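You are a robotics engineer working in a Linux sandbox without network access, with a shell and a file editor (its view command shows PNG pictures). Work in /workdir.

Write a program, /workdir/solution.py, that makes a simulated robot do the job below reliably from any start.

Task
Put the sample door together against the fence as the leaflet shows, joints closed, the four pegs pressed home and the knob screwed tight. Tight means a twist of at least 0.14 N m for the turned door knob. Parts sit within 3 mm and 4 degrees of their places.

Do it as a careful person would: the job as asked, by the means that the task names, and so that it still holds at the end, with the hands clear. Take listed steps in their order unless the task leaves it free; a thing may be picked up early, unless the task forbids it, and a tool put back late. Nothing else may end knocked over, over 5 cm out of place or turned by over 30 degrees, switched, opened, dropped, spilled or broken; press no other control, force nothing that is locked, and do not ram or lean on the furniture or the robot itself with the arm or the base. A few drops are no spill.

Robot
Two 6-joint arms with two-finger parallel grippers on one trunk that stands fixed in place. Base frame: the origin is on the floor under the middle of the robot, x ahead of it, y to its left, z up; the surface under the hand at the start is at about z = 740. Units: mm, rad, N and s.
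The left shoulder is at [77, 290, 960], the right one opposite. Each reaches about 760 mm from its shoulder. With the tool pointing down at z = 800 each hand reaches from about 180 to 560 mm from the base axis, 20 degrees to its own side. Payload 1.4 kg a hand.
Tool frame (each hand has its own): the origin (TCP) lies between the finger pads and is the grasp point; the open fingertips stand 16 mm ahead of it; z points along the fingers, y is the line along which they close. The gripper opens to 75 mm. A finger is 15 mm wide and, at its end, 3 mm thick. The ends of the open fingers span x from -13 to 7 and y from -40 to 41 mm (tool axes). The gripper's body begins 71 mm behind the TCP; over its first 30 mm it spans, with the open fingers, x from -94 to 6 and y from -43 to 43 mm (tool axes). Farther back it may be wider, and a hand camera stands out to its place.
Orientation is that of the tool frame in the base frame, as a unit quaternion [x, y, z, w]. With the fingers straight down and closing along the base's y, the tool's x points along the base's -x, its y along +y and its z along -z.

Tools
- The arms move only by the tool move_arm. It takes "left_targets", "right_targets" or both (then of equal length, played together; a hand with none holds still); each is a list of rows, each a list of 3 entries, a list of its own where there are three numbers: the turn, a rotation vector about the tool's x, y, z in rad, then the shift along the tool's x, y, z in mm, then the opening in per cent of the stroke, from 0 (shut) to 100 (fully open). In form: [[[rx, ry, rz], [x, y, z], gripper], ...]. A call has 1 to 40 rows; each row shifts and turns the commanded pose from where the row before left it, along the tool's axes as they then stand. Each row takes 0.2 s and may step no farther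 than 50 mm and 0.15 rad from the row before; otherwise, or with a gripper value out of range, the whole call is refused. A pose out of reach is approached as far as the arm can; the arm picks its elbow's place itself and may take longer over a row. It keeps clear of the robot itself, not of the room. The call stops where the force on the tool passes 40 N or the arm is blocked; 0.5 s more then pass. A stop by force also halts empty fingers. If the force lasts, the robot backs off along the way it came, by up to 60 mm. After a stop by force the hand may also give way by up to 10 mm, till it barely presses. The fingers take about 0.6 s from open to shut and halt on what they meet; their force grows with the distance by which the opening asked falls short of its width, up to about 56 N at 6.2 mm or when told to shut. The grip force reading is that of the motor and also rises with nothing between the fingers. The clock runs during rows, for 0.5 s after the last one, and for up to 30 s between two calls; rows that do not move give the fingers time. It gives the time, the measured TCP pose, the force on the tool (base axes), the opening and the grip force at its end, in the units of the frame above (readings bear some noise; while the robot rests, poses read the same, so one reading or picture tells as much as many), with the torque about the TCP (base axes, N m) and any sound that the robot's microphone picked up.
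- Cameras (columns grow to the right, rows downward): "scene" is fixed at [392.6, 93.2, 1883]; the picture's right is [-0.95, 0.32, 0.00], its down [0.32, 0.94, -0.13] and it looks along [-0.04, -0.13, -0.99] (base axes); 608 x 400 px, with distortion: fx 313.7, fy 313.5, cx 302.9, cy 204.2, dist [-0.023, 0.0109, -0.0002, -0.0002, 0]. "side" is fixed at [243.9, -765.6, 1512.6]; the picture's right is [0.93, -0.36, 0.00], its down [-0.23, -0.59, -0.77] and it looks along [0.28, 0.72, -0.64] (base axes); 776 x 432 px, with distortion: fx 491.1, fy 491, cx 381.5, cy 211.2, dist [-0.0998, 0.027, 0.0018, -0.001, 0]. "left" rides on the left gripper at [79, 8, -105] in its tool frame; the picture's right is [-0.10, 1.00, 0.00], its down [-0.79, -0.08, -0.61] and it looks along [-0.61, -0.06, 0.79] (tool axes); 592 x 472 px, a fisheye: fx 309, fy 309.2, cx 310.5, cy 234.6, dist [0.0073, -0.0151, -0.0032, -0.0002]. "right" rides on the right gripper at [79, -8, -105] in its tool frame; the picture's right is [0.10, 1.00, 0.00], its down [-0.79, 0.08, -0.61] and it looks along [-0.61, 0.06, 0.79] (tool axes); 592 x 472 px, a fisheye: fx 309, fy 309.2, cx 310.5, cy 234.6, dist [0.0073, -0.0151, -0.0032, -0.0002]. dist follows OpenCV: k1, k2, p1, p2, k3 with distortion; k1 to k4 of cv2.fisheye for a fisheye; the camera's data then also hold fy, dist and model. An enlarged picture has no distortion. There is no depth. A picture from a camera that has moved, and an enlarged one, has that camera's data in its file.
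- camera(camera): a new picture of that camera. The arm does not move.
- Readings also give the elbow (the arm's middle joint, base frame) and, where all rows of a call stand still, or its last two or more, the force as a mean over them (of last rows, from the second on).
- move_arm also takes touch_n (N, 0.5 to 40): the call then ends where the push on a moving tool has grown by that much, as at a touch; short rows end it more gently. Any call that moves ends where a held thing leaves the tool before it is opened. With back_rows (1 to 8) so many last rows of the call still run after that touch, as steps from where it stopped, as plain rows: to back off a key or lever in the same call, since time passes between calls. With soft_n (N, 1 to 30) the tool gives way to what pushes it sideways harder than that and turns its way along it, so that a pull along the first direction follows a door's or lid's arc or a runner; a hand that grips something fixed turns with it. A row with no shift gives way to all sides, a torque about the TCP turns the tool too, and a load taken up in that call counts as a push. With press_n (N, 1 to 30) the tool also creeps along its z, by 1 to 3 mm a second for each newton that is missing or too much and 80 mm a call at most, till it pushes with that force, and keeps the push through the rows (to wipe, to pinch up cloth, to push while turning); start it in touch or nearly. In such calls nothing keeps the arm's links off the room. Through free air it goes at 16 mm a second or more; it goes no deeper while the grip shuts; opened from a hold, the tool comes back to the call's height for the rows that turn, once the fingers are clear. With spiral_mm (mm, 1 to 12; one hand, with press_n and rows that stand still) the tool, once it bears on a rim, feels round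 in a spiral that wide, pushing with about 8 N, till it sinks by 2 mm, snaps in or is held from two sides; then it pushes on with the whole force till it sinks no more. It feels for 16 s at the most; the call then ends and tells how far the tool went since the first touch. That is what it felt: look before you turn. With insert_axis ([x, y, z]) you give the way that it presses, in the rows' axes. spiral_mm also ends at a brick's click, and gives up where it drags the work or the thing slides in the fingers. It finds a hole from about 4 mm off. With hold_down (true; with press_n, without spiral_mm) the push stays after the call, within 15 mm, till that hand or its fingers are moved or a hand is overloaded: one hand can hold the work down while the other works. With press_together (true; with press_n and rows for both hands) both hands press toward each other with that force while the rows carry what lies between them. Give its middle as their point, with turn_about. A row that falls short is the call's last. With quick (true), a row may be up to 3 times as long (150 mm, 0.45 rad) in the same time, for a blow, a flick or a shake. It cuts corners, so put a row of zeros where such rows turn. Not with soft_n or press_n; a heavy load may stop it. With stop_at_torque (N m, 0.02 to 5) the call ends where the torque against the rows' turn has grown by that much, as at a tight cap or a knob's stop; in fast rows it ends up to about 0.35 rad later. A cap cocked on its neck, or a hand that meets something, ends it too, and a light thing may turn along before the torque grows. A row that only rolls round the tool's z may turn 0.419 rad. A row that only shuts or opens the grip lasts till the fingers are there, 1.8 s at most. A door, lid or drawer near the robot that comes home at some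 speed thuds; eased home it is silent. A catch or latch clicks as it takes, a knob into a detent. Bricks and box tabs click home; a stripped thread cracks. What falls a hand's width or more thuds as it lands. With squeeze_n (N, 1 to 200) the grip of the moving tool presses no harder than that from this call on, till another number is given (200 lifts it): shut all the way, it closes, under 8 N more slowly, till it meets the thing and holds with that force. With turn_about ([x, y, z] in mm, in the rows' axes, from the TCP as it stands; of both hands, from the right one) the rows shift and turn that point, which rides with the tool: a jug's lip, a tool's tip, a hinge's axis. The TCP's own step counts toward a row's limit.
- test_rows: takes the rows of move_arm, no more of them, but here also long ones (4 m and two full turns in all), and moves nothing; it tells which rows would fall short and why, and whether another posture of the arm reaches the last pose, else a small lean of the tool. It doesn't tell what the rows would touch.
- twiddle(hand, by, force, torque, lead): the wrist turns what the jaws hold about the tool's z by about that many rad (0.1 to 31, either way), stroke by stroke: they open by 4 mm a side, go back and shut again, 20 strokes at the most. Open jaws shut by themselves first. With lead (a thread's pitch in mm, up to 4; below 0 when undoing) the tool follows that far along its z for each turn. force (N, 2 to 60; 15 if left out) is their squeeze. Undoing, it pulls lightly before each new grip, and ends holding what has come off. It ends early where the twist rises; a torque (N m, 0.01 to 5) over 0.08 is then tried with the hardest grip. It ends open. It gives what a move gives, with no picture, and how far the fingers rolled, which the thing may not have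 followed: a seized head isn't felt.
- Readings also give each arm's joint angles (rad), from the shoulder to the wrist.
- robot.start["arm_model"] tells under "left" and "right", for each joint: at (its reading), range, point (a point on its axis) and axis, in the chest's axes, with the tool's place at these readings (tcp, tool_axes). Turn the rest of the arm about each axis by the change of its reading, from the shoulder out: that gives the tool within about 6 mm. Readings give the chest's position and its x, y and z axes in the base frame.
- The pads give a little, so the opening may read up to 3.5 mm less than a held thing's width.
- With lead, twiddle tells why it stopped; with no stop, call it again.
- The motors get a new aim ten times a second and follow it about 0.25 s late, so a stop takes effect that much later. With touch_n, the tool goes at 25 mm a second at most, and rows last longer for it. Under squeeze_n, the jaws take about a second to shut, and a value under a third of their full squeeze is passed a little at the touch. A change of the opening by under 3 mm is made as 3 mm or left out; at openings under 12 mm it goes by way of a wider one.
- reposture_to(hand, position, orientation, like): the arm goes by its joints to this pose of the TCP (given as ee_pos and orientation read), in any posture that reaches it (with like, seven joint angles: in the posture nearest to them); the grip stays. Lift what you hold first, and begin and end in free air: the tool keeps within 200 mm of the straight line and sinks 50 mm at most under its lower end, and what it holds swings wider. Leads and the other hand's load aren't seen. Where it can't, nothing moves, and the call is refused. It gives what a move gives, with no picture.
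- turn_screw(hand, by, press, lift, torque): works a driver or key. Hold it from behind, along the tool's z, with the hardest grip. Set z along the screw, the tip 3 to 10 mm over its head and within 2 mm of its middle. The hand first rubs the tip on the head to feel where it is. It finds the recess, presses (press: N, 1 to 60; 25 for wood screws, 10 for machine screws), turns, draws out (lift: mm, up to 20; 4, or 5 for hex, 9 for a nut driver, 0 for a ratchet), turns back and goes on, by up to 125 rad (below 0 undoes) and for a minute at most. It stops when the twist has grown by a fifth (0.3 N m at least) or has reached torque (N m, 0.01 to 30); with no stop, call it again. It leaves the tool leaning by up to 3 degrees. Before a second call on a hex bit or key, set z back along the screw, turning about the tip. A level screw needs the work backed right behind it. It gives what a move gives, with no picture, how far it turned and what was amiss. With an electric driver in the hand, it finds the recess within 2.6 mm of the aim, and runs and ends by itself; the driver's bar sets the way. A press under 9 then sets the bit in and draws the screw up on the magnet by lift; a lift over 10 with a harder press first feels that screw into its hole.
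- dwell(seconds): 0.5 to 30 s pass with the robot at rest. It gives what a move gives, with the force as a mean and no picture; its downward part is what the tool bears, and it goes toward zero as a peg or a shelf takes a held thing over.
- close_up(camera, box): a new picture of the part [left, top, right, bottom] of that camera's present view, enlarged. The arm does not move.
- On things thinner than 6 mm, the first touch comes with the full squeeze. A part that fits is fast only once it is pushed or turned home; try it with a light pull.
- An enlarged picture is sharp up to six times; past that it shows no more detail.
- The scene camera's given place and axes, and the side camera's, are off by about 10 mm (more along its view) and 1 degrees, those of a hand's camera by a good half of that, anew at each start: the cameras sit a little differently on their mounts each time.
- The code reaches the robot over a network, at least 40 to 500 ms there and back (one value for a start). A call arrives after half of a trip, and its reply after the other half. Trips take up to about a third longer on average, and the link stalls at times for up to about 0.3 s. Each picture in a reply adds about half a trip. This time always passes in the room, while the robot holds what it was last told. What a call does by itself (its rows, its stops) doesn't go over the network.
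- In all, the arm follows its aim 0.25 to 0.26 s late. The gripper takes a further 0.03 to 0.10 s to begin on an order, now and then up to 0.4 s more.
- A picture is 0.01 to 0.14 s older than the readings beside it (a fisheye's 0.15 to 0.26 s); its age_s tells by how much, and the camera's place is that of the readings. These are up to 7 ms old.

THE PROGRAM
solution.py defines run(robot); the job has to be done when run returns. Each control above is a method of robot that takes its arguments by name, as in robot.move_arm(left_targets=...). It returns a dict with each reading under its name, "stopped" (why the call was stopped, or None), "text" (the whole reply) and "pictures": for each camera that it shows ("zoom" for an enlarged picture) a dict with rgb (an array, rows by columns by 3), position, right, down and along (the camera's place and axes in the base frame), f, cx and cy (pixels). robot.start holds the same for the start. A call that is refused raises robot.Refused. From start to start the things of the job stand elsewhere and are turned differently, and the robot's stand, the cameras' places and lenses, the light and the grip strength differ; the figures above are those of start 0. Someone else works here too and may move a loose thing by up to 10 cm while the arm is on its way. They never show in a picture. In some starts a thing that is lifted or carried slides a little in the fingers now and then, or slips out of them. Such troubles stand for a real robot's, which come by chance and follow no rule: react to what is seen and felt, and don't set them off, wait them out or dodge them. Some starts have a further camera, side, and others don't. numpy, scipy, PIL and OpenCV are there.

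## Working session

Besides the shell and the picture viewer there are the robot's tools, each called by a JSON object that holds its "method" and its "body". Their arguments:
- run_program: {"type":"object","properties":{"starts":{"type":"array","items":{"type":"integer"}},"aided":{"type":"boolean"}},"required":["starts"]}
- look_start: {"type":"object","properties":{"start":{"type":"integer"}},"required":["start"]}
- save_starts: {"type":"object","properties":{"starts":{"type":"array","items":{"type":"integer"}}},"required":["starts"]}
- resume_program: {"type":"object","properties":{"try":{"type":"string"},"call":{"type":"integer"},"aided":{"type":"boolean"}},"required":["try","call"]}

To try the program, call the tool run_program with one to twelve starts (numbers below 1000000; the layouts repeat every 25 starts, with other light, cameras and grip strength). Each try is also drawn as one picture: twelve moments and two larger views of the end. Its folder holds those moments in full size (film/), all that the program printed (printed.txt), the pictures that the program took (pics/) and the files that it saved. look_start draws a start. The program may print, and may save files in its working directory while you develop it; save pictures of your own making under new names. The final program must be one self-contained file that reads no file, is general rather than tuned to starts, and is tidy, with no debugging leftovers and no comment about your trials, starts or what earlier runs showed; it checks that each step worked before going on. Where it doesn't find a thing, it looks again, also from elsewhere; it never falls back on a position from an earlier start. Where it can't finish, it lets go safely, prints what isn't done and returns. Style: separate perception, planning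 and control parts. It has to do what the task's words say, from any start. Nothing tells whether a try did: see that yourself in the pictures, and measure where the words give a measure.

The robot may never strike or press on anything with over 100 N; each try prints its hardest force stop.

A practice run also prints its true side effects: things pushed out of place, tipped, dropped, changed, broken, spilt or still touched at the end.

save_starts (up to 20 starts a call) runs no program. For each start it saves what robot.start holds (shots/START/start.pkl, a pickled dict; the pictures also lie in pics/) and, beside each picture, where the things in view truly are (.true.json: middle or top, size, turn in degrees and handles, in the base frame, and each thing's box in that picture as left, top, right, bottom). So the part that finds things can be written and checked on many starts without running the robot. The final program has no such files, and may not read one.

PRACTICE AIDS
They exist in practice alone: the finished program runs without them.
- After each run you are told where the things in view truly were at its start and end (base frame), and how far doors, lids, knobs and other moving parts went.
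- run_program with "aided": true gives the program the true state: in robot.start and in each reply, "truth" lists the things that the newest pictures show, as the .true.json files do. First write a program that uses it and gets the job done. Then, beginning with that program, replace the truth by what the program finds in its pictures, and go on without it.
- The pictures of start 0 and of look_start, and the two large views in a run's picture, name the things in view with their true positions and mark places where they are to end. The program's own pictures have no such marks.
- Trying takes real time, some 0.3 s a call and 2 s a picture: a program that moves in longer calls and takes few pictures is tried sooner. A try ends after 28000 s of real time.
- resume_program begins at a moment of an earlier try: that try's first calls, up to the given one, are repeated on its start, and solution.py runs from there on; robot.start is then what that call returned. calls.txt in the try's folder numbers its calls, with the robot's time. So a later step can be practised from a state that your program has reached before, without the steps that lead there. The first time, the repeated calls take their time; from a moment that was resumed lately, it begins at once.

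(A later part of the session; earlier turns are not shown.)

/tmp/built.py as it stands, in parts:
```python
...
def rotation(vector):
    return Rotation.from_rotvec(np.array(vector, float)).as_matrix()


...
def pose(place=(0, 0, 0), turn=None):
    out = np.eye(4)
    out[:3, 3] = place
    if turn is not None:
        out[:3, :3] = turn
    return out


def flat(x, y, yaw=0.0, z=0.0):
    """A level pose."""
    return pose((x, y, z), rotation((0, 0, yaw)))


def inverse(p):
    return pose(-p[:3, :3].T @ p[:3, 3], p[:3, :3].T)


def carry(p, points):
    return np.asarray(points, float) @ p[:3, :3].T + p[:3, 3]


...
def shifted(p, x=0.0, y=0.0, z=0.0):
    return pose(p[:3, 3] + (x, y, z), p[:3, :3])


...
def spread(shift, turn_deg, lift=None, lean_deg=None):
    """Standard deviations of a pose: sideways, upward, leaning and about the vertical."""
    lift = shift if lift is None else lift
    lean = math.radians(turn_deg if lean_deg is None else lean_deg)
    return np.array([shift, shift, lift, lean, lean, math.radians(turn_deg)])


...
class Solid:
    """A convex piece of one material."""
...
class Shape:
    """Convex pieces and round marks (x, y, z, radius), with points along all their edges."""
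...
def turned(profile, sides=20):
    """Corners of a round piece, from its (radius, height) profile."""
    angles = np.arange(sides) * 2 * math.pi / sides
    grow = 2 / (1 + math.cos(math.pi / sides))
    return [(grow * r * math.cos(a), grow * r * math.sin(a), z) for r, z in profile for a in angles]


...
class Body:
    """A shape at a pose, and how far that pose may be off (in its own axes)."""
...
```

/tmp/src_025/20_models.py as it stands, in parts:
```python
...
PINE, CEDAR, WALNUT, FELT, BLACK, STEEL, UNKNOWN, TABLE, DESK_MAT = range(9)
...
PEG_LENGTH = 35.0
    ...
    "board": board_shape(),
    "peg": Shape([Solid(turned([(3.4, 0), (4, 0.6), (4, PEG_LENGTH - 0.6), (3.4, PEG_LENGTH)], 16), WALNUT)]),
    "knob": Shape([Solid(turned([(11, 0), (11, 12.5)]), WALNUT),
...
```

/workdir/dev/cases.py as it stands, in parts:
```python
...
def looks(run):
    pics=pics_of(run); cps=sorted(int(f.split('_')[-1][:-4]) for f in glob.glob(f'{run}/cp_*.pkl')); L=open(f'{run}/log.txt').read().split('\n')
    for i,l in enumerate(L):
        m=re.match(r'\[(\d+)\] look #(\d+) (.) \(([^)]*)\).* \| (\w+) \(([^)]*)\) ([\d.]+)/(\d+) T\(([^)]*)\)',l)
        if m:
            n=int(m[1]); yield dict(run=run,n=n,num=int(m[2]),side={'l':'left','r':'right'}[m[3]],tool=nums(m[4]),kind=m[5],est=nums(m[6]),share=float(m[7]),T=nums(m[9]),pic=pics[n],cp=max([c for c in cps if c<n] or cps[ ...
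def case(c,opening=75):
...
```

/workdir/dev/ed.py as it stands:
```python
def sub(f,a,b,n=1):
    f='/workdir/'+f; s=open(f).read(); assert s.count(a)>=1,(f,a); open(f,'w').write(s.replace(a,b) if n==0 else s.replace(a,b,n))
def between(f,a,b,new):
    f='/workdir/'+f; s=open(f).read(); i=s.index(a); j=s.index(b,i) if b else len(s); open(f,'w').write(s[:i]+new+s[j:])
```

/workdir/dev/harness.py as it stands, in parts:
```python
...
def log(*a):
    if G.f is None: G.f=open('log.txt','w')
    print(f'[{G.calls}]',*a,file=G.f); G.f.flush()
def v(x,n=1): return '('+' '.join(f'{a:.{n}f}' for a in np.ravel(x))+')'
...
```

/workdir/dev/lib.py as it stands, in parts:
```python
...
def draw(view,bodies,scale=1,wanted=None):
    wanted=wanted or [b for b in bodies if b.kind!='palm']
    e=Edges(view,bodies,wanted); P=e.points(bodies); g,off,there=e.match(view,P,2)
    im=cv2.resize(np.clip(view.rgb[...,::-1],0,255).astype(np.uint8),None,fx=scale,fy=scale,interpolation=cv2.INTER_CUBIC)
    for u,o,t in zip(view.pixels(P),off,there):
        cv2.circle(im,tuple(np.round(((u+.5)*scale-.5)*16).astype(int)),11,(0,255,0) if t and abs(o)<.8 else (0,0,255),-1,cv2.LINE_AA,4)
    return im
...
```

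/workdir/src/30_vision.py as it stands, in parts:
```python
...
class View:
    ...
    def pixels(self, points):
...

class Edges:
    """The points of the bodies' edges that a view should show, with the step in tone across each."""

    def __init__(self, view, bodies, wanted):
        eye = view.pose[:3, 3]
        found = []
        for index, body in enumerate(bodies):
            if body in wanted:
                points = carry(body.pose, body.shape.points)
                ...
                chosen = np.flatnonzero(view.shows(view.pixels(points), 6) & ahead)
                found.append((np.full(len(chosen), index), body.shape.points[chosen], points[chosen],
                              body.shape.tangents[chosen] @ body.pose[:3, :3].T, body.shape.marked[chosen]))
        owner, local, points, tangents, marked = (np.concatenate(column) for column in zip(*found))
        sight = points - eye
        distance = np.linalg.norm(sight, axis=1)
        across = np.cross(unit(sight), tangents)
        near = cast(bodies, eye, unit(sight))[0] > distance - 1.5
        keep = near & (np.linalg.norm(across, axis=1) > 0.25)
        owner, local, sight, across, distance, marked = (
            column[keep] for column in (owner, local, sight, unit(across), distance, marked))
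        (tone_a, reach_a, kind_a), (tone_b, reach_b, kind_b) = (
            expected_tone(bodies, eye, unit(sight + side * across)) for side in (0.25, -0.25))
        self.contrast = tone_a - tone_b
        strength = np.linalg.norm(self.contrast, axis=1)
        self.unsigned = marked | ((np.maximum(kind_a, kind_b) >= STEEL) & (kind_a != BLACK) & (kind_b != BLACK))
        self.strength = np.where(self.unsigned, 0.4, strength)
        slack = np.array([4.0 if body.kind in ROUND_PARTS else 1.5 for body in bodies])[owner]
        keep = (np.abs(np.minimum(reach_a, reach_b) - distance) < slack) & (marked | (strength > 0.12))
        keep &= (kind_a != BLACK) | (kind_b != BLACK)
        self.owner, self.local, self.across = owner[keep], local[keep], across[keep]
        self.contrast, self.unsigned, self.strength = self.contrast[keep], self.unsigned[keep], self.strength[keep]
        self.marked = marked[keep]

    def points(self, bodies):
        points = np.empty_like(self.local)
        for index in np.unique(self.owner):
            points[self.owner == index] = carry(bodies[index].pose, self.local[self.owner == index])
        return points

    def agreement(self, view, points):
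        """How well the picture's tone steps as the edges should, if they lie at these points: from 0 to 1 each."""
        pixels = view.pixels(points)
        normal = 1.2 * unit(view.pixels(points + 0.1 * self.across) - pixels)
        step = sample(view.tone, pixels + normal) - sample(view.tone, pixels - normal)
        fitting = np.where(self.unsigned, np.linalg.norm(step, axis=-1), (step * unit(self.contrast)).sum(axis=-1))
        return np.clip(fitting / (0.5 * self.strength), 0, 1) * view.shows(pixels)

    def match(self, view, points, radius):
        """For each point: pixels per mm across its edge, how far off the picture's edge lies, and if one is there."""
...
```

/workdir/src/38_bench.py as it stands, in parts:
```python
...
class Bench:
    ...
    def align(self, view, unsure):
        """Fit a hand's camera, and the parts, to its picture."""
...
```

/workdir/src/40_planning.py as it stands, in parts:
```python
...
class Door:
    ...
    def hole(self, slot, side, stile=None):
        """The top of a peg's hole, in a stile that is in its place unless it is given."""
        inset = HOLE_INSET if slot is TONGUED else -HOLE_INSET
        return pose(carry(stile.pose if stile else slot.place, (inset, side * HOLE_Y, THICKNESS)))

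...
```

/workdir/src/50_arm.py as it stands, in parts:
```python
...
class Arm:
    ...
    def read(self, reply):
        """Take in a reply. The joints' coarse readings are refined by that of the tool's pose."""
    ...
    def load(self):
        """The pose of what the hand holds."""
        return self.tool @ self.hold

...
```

View /tmp/m.png

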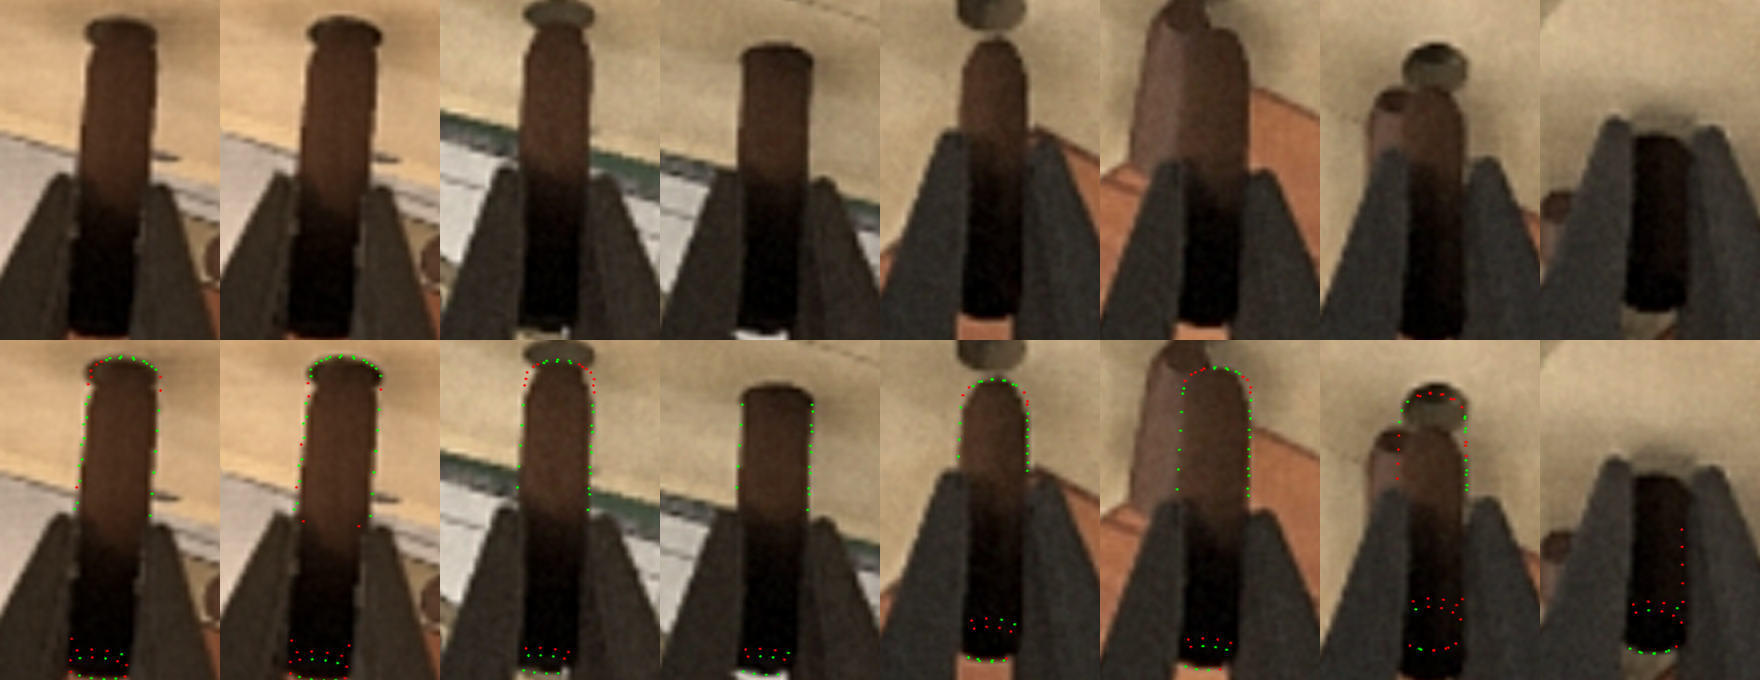

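```bash
cd /workdir && cat > /tmp/b.py <<'EOF'
import sys; sys.path.insert(0,'/workdir/dev')
from cases import *
ims=[]
for run,ns in (('3',(415,417)),('15',(424,513,548,563)),('11',None)):
    k=0
    for c in looks('runs/031_start'+run):
        if c['kind']!='peg': continue
        if ns is None:
            if not(c['est'][2]>40 and k<1): continue
            k+=1
        elif c['n'] not in ns: continue
        T=c['tool']; v,b,arm,kind,true=case(c,6.6); true=flat(*true[:2,3],np.radians(T[3]),true[2,3])
        peg=Body('peg',true,spread(1.5,1.5)); v.riders=v.riders[:2]+[peg]; v.covariance=np.diag(spread(.6,.25)**2)
        fit=b.align(v,[peg]); u=v.pixels(peg.middle); S=8
        raw=cv2.resize(np.clip((v.rgb[...,::-1]/255)**.6*255,0,255).astype(np.uint8),None,fx=S,fy=S,interpolation=cv2.INTER_CUBIC)
        for z in range(0,36,5):
            for s in (-4,4): cv2.circle(raw,tuple(((v.pixels(carry(peg.pose,(0,s,z)))+.5)*S).astype(int)),1,(0,255,0),-1)
        x,y=(u*S).astype(int)
        ims.append(raw[y-350:y+400,x-125:x+125])
cv2.imwrite('/tmp/m.png',np.hstack(ims))
EOF
python3 /tmp/b.py; python3 -c "
import json;print([t for t in json.load(open('shots/0/pics/000_scene.true.json'))['things'] if 'peg' in t['name'] or 'knob' in t['name']][-2:])"
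```

```text
[{'name': 'walnut peg', 'centre': [579.0, -355.0, 776.0], 'size': [8.0, 8.0, 35.0], 'yaw': 0.0, 'tilt': 0, 'foot_top_z': [759.0, 794.0]}, {'name': 'turned door knob', 'centre': [419.0, -318.0, 771.0], 'size': [31.0, 31.0, 28.0], 'yaw': 63.0, 'tilt': 0, 'foot_top_z': [757.0, 785.0], 'box': [256, 138, 265, 148]}]
```

View /tmp/m.png

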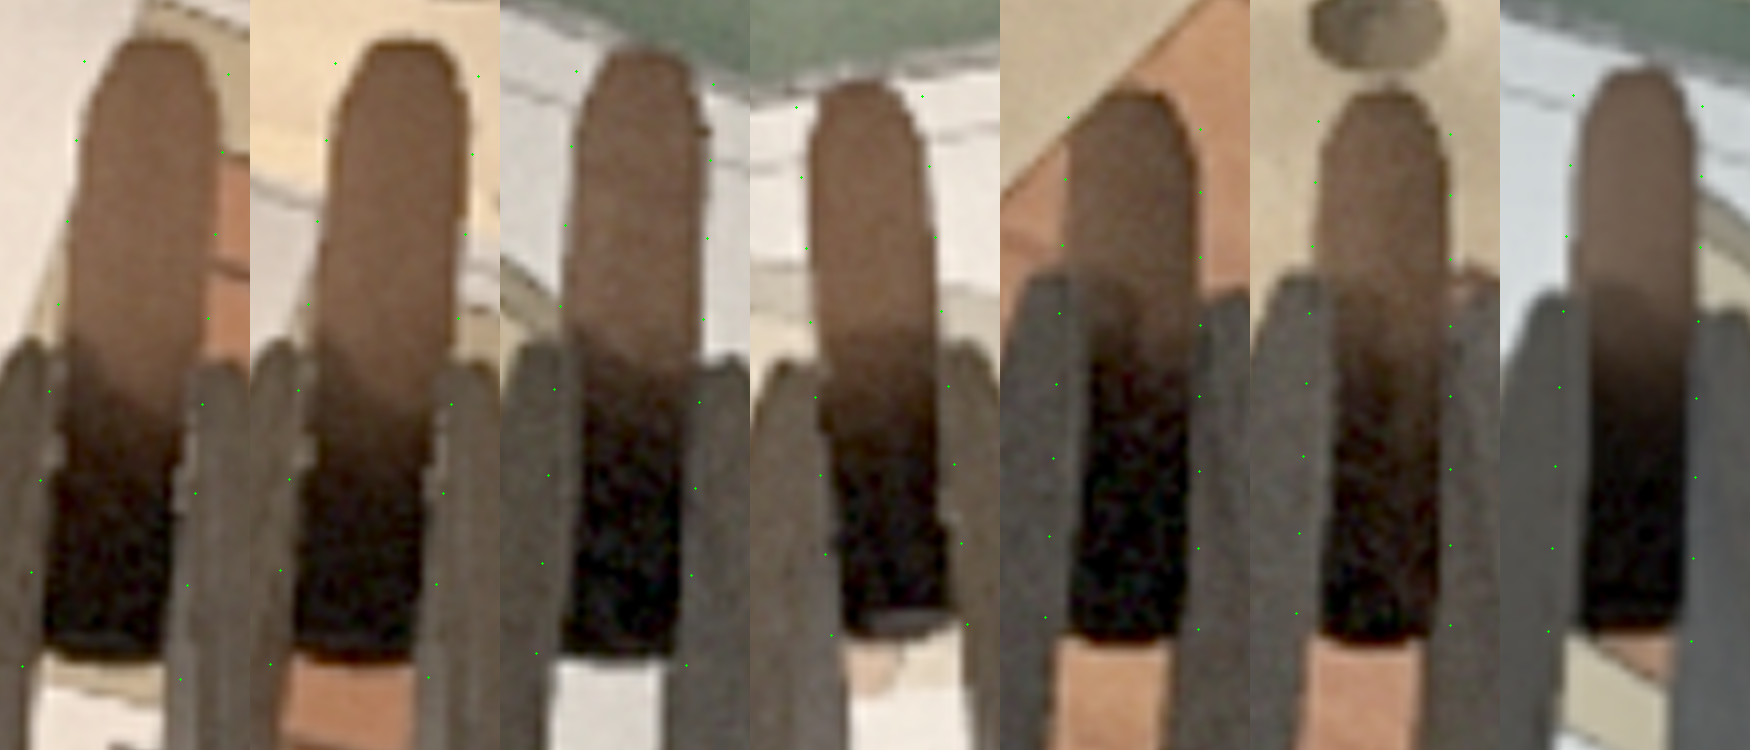

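```bash
cd /workdir && cat > /tmp/b.py <<'EOF'
import sys; sys.path.insert(0,'/workdir/dev')
from cases import *
import lib
C=[]
for run in ('3','15','11','0'):
    for c in looks('runs/031_start'+run):
        if c['kind']!='peg' or c['est'][2]<45 or abs(c['T'][4])>3: continue
        T=c['tool']; v,b,arm,kind,true=case(c,6.6); true=flat(*true[:2,3],np.radians(T[3]),true[2,3])
        peg=Body('peg',true,spread(1.5,1.5)); v.riders=v.riders[:2]+[peg]; v.covariance=np.diag(spread(.6,.25)**2)
        b.align(v,[peg]); C.append((v,b,peg.pose)); v.riders=v.riders[:2]; v.covariance=FIXED_CAMERA
print(len(C))
for r0,h,R in itertools.product((2.2,2.5,2.8),(3,4,5),(3.85,4)):
    sh=Shape([Solid(turned([(r0,0),(R,h),(R,35)],16),WALNUT)],step=1.2); out=[]
    for v,b,P in C:
        peg=Body('peg',P,spread(.5,1),sh); B=b.bodies+v.riders+[peg]; f=Fit(v,B,[peg],{},(3,2,2))
        e=Edges(v,B,[peg]); g,off,there=e.match(v,e.points(B),2); m=there&(e.local[:,2]<20)
        out.append([f.shares[peg],np.sqrt(np.mean(np.minimum(off[m]**2,1))),np.mean(off[m]*np.sign(e.contrast[m,0]))])
    print(r0,h,R,np.mean(out,axis=0).round(3))
EOF
python3 /tmp/b.py
```

```text
20
2.2 3 3.85 [0.73 0.46 0.31]
2.2 3 4 [0.74 0.45 0.07]
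2.2 4 3.85 [0.68 0.52 0.42]
2.2 4 4 [0.73 0.47 0.21]
2.2 5 3.85 [0.6  0.61 0.54]
2.2 5 4 [0.66 0.54 0.32]
2.5 3 3.85 [0.78 0.39 0.22]
2.5 3 4 [0.78 0.4  0.01]
2.5 4 3.85 [0.76 0.43 0.32]
2.5 4 4 [0.8  0.37 0.1 ]
2.5 5 3.85 [0.68 0.53 0.42]
2.5 5 4 [0.76 0.45 0.21]
2.8 3 3.85 [0.82 0.33 0.16]
2.8 3 4 [ 0.83  0.34 -0.04]
2.8 4 3.85 [0.81 0.36 0.2 ]
2.8 4 4 [0.83 0.3  0.03]
2.8 5 3.85 [0.78 0.43 0.27]
2.8 5 4 [0.83 0.35 0.09]
```

```bash
cd /workdir && sed -i 's/itertools.product((2.2,2.5,2.8),(3,4,5),(3.85,4))/itertools.product((2.7,2.85,3.0,3.2),(3.5,4,4.5),(4,))/' /tmp/b.py && python3 /tmp/b.py
```

```text
20
2.7 3.5 4 [0.84 0.32 0.03]
2.7 4 4 [0.84 0.32 0.06]
2.7 4.5 4 [0.84 0.33 0.08]
2.85 3.5 4 [ 0.84  0.3  -0.01]
2.85 4 4 [0.83 0.3  0.02]
2.85 4.5 4 [0.83 0.31 0.04]
3.0 3.5 4 [ 0.83  0.32 -0.04]
3.0 4 4 [ 0.82  0.31 -0.03]
3.0 4.5 4 [ 0.8   0.32 -0.02]
3.2 3.5 4 [ 0.81  0.35 -0.13]
3.2 4 4 [ 0.8   0.36 -0.11]
3.2 4.5 4 [ 0.8   0.36 -0.09]
```

```bash
cd /workdir && cat > /tmp/e.py <<'EOF'
import sys; sys.path.insert(0,'/workdir/dev')
from ed import *
sub('src/20_models.py','turned([(3.4, 0), (4, 0.6), (4, PEG_LENGTH - 0.6), (3.4, PEG_LENGTH)], 16), WALNUT)]),','turned([(2.8, 0), (4, 4), (4, PEG_LENGTH)], 16), WALNUT)], step=1.2),')
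f='src/30_vision.py'
sub(f,'''        keep = near & (np.linalg.norm(across, axis=1) > 0.25)
''','''        keep = near & (np.linalg.norm(across, axis=1) > 0.25)
        pegs = np.array([body.kind == "peg" for body in bodies])[owner]
        keep[pegs] &= ~before_hole(view, bodies, points[pegs])
''')
sub(f,'''class Edges:''','''def before_hole(view, bodies, points):
    """Which points show at a hole. A dark peg can't be told from that."""
    rims = np.vstack([carry(body.pose, body.shape.points[body.shape.marked]) for body in bodies])
    return cKDTree(view.pixels(rims)).query(view.pixels(points))[0] < 8


class Edges:''')
EOF
python3 /tmp/e.py;  timeout 560 python3 dev/t_peg.py 3 15 12 2>&1 | tail -70 | awk 'NR%2==0 || NR>50'
```

```text
3 415 z 56 old 3.5 z -1.4 sh 0.65 | 0.5 z  0.8 0.79 | 0.6 z  1.6 0.72 | 2.1 z -2.4 0.60
3 424 z 20 old 2.6 z -1.2 sh 0.69 | 0.3 z  0.5 0.62 | 1.8 z  2.5 0.63 | 2.8 z -3.3 0.73
3 434 z 18 old 3.9 z -3.7 sh 0.68 | 1.4 z  1.5 0.62 | 2.6 z  2.7 0.69 | 3.1 z -3.2 0.72
15 424 z 56 old 1.4 z -0.9 sh 0.61 | 0.5 z -0.4 0.89 | 1.5 z  1.6 0.59 | 0.7 z -0.9 0.92
15 432 z 20 old 2.2 z -0.0 sh 0.64 | 1.2 z -1.0 0.88 | 2.1 z  2.8 0.69 | 1.4 z -1.8 0.91
15 437 z 18 old 1.8 z -0.5 sh 0.64 | 0.6 z  0.8 0.65 | 2.2 z  2.8 0.61 | 2.8 z -2.9 0.75
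15 448 z 24 old 0.4 z -0.4 sh 0.60 | 0.4 z -0.5 0.87 | 0.9 z  1.2 0.58 | 1.2 z -1.5 0.81
15 458 z 14 old 0.5 z  0.4 sh 0.82 | 0.9 z  0.6 0.71 | 2.1 z  2.8 0.46 | 1.6 z -2.1 0.75
15 483 z 2 old 1.2 z -1.1 sh 0.41 | 1.3 z -1.3 0.36 | 1.8 z  2.4 0.50 | 2.9 z -3.2 0.47
15 488 z 54 old 2.7 z -2.4 sh 0.39 | 1.0 z  0.1 0.78 | 1.0 z  1.0 0.79 | 1.0 z -1.4 0.92
15 492 z 3 old 1.5 z  0.2 sh 0.74 | 0.9 z  0.1 0.87 | 1.1 z  1.6 0.79 | 0.8 z -1.5 0.88
15 513 z 56 old 0.5 z -0.1 sh 0.58 | 0.6 z  0.5 0.87 | 1.6 z  2.0 0.75 | 0.5 z -0.5 0.94
15 517 z 22 old 1.4 z  0.5 sh 0.62 | 0.6 z  0.1 0.78 | 1.9 z  2.1 0.75 | 2.0 z -2.0 0.61
15 531 z 2 old 1.2 z -0.9 sh 0.53 | 0.8 z -0.4 0.67 | 1.5 z  1.9 0.30 | 2.7 z -2.8 0.50
15 548 z 52 old 2.6 z -1.8 sh 0.38 | 1.3 z -0.1 0.92 | 1.3 z  1.3 0.78 | 1.3 z -1.2 0.90
15 552 z 23 old 6.4 z -4.8 sh 0.53 | 0.3 z -0.3 0.89 | 0.2 z  0.7 0.89 | 2.9 z -3.7 0.85
15 563 z 20 old 8.4 z -6.4 sh 0.30 | 0.7 z  0.3 0.74 | 1.6 z  2.3 0.57 | 2.1 z -2.2 0.61
15 590 z 2 old 1.2 z -0.9 sh 0.45 | 0.3 z -0.1 0.80 | 2.7 z  3.2 0.74 | 2.3 z -3.0 0.76
15 596 z 26 old 1.9 z -1.7 sh 0.09 | 0.7 z  0.2 0.92 | 0.8 z  1.6 0.81 | 0.7 z -0.7 0.90
15 605 z 24 old 4.7 z -2.0 sh 0.39 | 0.4 z -0.7 0.83 | 0.3 z  0.8 0.78 | 1.3 z -1.9 0.81
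15 617 z 18 old 2.5 z -2.2 sh 0.56 | 0.7 z  0.0 0.68 | 1.2 z  1.2 0.64 | 2.1 z -2.5 0.69
15 640 z 52 old 2.8 z -0.7 sh 0.58 | 1.4 z  0.8 0.80 | 1.4 z  2.1 0.65 | 1.3 z -1.4 0.77
15 645 z 24 old 5.3 z -4.0 sh 0.28 | 0.3 z  0.2 0.50 | 2.8 z  3.6 0.20 | 2.6 z -4.5 0.59
15 652 z 19 old 3.0 z -2.7 sh 0.44 | 1.2 z  0.5 0.33 | 1.4 z  3.3 0.21 | 2.1 z -3.3 0.44
0 [0.6  1.2  1.45] [0.39 1.02 1.53]
3 [1.5  2.69 3.56] [2.08 3.27 4.15]
-3 [1.92 2.86 3.37] [2.25 3.59 4.5 ]
```

```bash
cd /workdir && cat > /tmp/e.py <<'EOF'
import sys; sys.path.insert(0,'/workdir/dev')
from ed import *
f='src/30_vision.py'
sub(f,'''        keep &= (kind_a != BLACK) | (kind_b != BLACK)
''','''        held = np.array([body in view.riders for body in bodies])[owner]
        keep &= ~(held & (kind_a == kind_b) & np.isin(kind_a, (WALNUT, BLACK)))
''')
EOF
python3 /tmp/e.py; grep -n "def fit_mount" -A4 src/30_vision.py | head; sed -i 's/    view = View(picture, mount, covariance)\n//' src/30_vision.py;  timeout 560 python3 dev/t_peg.py 3 15 12 2>&1 | tail -70 | awk 'NR%2==0 || NR>50'
```

```text
425:def fit_mount(picture, mount, covariance, opening, felt):
426-    """Where a hand's camera truly sits in the tool's frame, judged by the outline of the fingers."""
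427-    view = View(picture, mount, covariance)
428-    bodies = hand_bodies(np.eye(4), opening)
429-    view.balance([], felt)
3 415 z 56 old 3.5 z -1.4 sh 0.65 | 0.4 z  0.7 0.80 | 0.6 z  1.5 0.75 | 2.1 z -2.5 0.59
3 424 z 20 old 2.6 z -1.2 sh 0.69 | 0.3 z -0.0 0.74 | 2.3 z  2.9 0.85 | 1.8 z -2.4 0.69
3 434 z 18 old 3.9 z -3.7 sh 0.68 | 0.3 z -0.1 0.76 | 3.1 z  3.2 0.76 | 2.2 z -2.3 0.71
15 424 z 56 old 1.4 z -0.9 sh 0.61 | 0.5 z -0.4 0.96 | 2.8 z  2.9 0.64 | 0.7 z -0.9 0.98
15 432 z 20 old 2.2 z -0.0 sh 0.64 | 1.3 z -1.1 0.95 | 2.2 z  2.8 0.67 | 1.3 z -1.6 1.00
15 437 z 18 old 1.8 z -0.5 sh 0.64 | 0.1 z  0.4 1.00 | 2.8 z  3.4 0.80 | 2.8 z -2.9 0.94
15 448 z 24 old 0.4 z -0.4 sh 0.60 | 0.3 z -0.3 0.91 | 2.4 z  2.6 0.54 | 1.3 z -1.5 0.84
15 458 z 14 old 0.5 z  0.4 sh 0.82 | 0.5 z  0.1 1.00 | 2.8 z  3.5 0.52 | 2.5 z -3.0 0.93
15 483 z 2 old 1.2 z -1.1 sh 0.41 | 0.7 z -0.7 0.83 | 1.9 z  2.4 0.67 | 2.9 z -3.2 0.64
15 488 z 54 old 2.7 z -2.4 sh 0.39 | 1.0 z -0.0 0.91 | 1.0 z  1.1 0.86 | 1.0 z -1.5 0.98
15 492 z 3 old 1.5 z  0.2 sh 0.74 | 0.9 z  0.1 0.93 | 1.0 z  1.5 0.85 | 0.8 z -1.6 0.93
15 513 z 56 old 0.5 z -0.1 sh 0.58 | 0.7 z  0.6 0.90 | 1.0 z  1.4 0.83 | 0.5 z -0.6 0.93
15 517 z 22 old 1.4 z  0.5 sh 0.62 | 0.3 z -0.2 0.93 | 2.1 z  2.4 0.72 | 1.9 z -2.0 0.77
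15 531 z 2 old 1.2 z -0.9 sh 0.53 | 0.9 z -0.5 1.00 | 2.9 z  3.3 0.00 | 2.7 z -2.8 0.45
15 548 z 52 old 2.6 z -1.8 sh 0.38 | 1.3 z -0.1 0.96 | 1.3 z  1.3 0.86 | 1.3 z -1.4 0.90
15 552 z 23 old 6.4 z -4.8 sh 0.53 | 0.5 z -0.8 0.85 | 0.3 z  0.8 0.88 | 3.0 z -3.8 0.90
15 563 z 20 old 8.4 z -6.4 sh 0.30 | 0.7 z  0.3 0.79 | 1.6 z  2.3 0.53 | 0.7 z  0.3 0.84
15 590 z 2 old 1.2 z -0.9 sh 0.45 | 0.2 z -0.2 0.93 | 2.5 z  3.1 0.71 | 2.4 z -3.1 0.88
15 596 z 26 old 1.9 z -1.7 sh 0.09 | 0.7 z -0.1 0.96 | 0.8 z  1.6 0.87 | 0.7 z -0.7 0.98
15 605 z 24 old 4.7 z -2.0 sh 0.39 | 0.4 z -0.7 0.90 | 0.6 z  1.2 0.75 | 2.2 z -2.8 0.82
15 617 z 18 old 2.5 z -2.2 sh 0.56 | 0.7 z -0.0 0.75 | 2.2 z  2.3 0.67 | 2.1 z -2.4 0.76
15 640 z 52 old 2.8 z -0.7 sh 0.58 | 1.4 z  0.8 0.85 | 1.4 z  2.2 0.69 | 1.3 z -1.5 0.86
15 645 z 24 old 5.3 z -4.0 sh 0.28 | 0.3 z  0.3 0.50 | 1.2 z -1.5 0.62 | 2.5 z -4.5 0.61
15 652 z 19 old 3.0 z -2.7 sh 0.44 | 0.7 z -0.3 0.80 | 1.7 z  3.5 0.22 | 2.1 z -3.3 0.67
0 [0.54 1.05 1.37] [0.32 0.85 1.15]
3 [1.58 2.87 3.11] [2.32 3.36 3.54]
-3 [2.04 2.93 3.6 ] [2.43 3.6  4.47]
```

```bash
cd /workdir && cat > /tmp/e.py <<'EOF'
import sys; sys.path.insert(0,'/workdir/dev')
from ed import *
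f='src/30_vision.py'
sub(f,'''        keep &= ~(held & (kind_a == kind_b) & np.isin(kind_a, (WALNUT, BLACK)))
''','''        keep &= (kind_a != kind_b) | ((kind_a != BLACK) & ~(held & (kind_a == WALNUT)))
''')
EOF
python3 /tmp/e.py; cat > /tmp/b.py <<'EOF'
import sys; sys.path.insert(0,'/workdir/dev')
from cases import *
ims=[]
for run,ns in (('3',(415,424)),('15',(424,590))):
    for c in looks('runs/031_start'+run):
        if c['kind']!='peg' or c['n'] not in ns: continue
        T=c['tool']; v,b,arm,kind,true=case(c,6.6); true=flat(*true[:2,3],np.radians(T[3]),true[2,3])
        peg=Body('peg',true,spread(1.5,1.5)); v.riders=v.riders[:2]+[peg]; v.covariance=np.diag(spread(.6,.25)**2)
        b.align(v,[peg]); B=b.bodies+v.riders; good=peg.pose
        for off in (3,-3):
            peg.pose=shifted(good,z=off); e=Edges(v,B,[peg]); axis=peg.pose[:3,2]; cr=np.abs(e.across@axis)>.2; sh=np.arange(-6,6.1,1)
            sc=e.agreement(v,e.points(B)+sh[:,None,None]*axis)
            print(run,c['n'],off,cr.sum(),len(cr),sc[:,cr].sum(1).round(0),(np.abs(e.across@axis)>.5).sum())
            u=v.pixels(peg.middle); S=4; im=draw(v,B,S,[peg]); x,y=(u*S).astype(int); ims.append(im[y-190:y+200,x-100:x+100])
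cv2.imwrite('/tmp/m.png',np.hstack(ims))
EOF
python3 /tmp/b.py
```

```text
3 415 3 25 65 [16. 22. 25. 24. 24. 19. 19. 17. 15. 16. 18. 18. 17.] 10
3 415 -3 23 68 [ 8.  6.  8. 12. 10. 10. 15. 20. 23. 22. 22. 17. 17.] 10
3 424 3 6 39 [5. 5. 6. 6. 5. 4. 6. 6. 5. 3. 3. 4. 6.] 4
3 424 -3 4 31 [3. 3. 3. 2. 3. 2. 3. 4. 4. 4. 3. 2. 4.] 4
15 424 3 21 48 [11. 17. 21. 21. 18. 16. 14. 13. 13. 14. 14. 13. 13.] 9
15 424 -3 22 63 [ 7.  7.  7.  7.  8.  8. 11. 18. 22. 22. 19. 17. 16.] 10
15 590 3 4 18 [3. 3. 3. 3. 2. 0. 1. 2. 1. 1. 1. 0. 1.] 4
15 590 -3 3 17 [2. 2. 2. 2. 2. 2. 2. 2. 2. 2. 1. 0. 1.] 3
```

View /tmp/m.png

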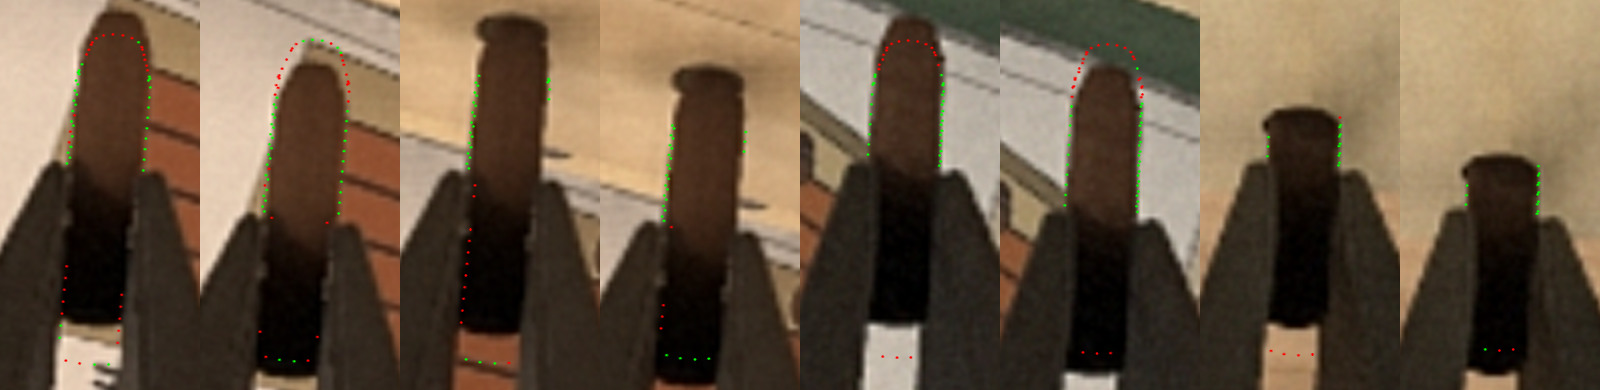

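```bash
cd /workdir && cat > /tmp/b.py <<'EOF'
import sys; sys.path.insert(0,'/workdir/dev')
from cases import *
for run in sorted(glob.glob('runs/031_*')):
    L=open(run+'/log.txt').read().split('\n'); picks=[int(re.match(r'\[(\d+)',l)[1]) for l in L if '] pick ' in l and 'TROUBLE' not in l]
    last=None; npk=0
    for c in looks(run):
        x,y,z,h,t=c['tool']; T=pose((x,y,z),rotation((0,0,np.radians(h)))@rotation((0,-np.radians(t),0))@DOWN)
        kind=[k for k in LOOSE_PARTS if k.startswith(c['kind'])][0]; sh=SHAPES[kind]
        e=flat(*c['est'][:2],np.radians(c['est'][3]),c['est'][2]); mid=carry(e,sh.middle)+c['T'][:3]
        loc=carry(inverse(T),mid)
        if c['n'] in picks: last=(kind,loc,c['T'][4]); npk+=1; continue
        if last and last[0]==kind and np.linalg.norm(loc-last[1])<21 and abs(loc[1])<3:
            d=loc-last[1]
            if np.linalg.norm(d)>1.8 and c['est'][2]>5 and c['est'][4]<4: print(run[-7:],c['n'],kind,'tilt %.0f'%t,'d',d.round(1),'lean',last[2],c['T'][4])
            last=(kind,loc,c['T'][4])
        else: last=None
    print(run,npk)
EOF
python3 /tmp/b.py
```

```text
_start0 69 rail tilt 29 d [ 1.4  1.8 -0.2] lean 1.0 1.0
_start0 252 board tilt 0 d [-0.6  1.9  1.4] lean 0.0 0.0
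_start0 299 tongued stile tilt 10 d [2.2 1.2 0.4] lean 0.0 0.0
_start0 361 peg tilt 28 d [ 1.1  1.  -1.2] lean 0.0 1.0
_start0 364 peg tilt 28 d [-2.6 -0.7  0.3] lean 1.0 1.0
_start0 367 peg tilt 28 d [ 2.4  0.6 -0.1] lean 1.0 1.0
_start0 374 peg tilt 28 d [1.7 0.7 0.1] lean 1.0 1.0
_start0 511 peg tilt 28 d [0.2 0.5 1.9] lean 0.0 1.0
_start0 546 peg tilt 29 d [ 0.9  0.1 -1.7] lean 1.0 1.0
_start0 642 peg tilt 28 d [ 2.1 -0.8  0.3] lean 0.0 0.0
_start0 644 peg tilt 27 d [-2.2 -0.6 -0.6] lean 0.0 1.0
_start0 708 knob tilt 11 d [-3.6 -1.1  1.3] lean 0.0 0.0
runs/031_start0 14
start11 89 rail tilt 10 d [ 1.4 -1.3 -0. ] lean 0.0 1.0
start11 223 board tilt 10 d [ 1.5 -1.  -0.2] lean 0.0 1.0
start11 269 board tilt 10 d [-0.2  2.1  0.5] lean 0.0 0.0
start11 387 peg tilt 28 d [-0.8  1.6  0.3] lean 0.0 1.0
start11 648 peg tilt 20 d [-0.4 -1.7  0.9] lean 0.0 0.0
start11 766 knob tilt 11 d [-2.1 -0.5  0.5] lean 1.0 1.0
runs/031_start11 14
start12 194 board tilt 0 d [-2.3  2.1  3.4] lean 0.0 0.0
start12 342 board tilt 1 d [0.  1.6 2.9] lean 0.0 4.0
start12 346 board tilt 2 d [ 1.8  0.7 -2.2] lean 4.0 1.0
start12 470 tongued stile tilt 19 d [1.4 0.2 1.6] lean 0.0 2.0
start12 555 tongued stile tilt 1 d [ 1.9 -1.4  2.5] lean 0.0 2.0
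runs/031_start12 14
start15 38 board tilt 1 d [ 3.1 -0.4 -1.3] lean 1.0 1.0
start15 124 rail tilt 10 d [ 2.4 -1.5 -1.6] lean 0.0 0.0
start15 158 board tilt 10 d [-2.9  0.8  1.2] lean 0.0 0.0
start15 243 board tilt 1 d [1.  0.2 1.6] lean 0.0 0.0
start15 548 peg tilt 20 d [-0.5 -1.7  0.5] lean 1.0 0.0
start15 642 peg tilt 11 d [-0.4  0.7  1.7] lean 0.0 0.0
start15 645 peg tilt 9 d [-1.6  0.1 -1.9] lean 0.0 1.0
runs/031_start15 15
_start3 130 board tilt 0 d [-2.2  0.9  2.1] lean 0.0 0.0
_start3 175 board tilt 0 d [-1.  -0.6  2.1] lean 0.0 0.0
runs/031_start3 9
_start8 61 board tilt 10 d [-1.  -2.1  1.2] lean 4.0 0.0
_start8 121 rail tilt 20 d [0.3 1.  1.5] lean 1.0 1.0
_start8 144 rail tilt 20 d [ 1.8 -1.2 -0.6] lean 0.0 0.0
_start8 335 board tilt 28 d [-0.2  2.   2.2] lean 0.0 1.0
_start8 601 peg tilt 35 d [ 0.8  0.6 -2. ] lean 0.0 0.0
_start8 651 peg tilt 35 d [ 0.4 -1.9 -0.4] lean 1.0 0.0
_start8 856 knob tilt 12 d [-2.4 -0.4  1.4] lean 0.0 0.0
runs/031_start8 16
```

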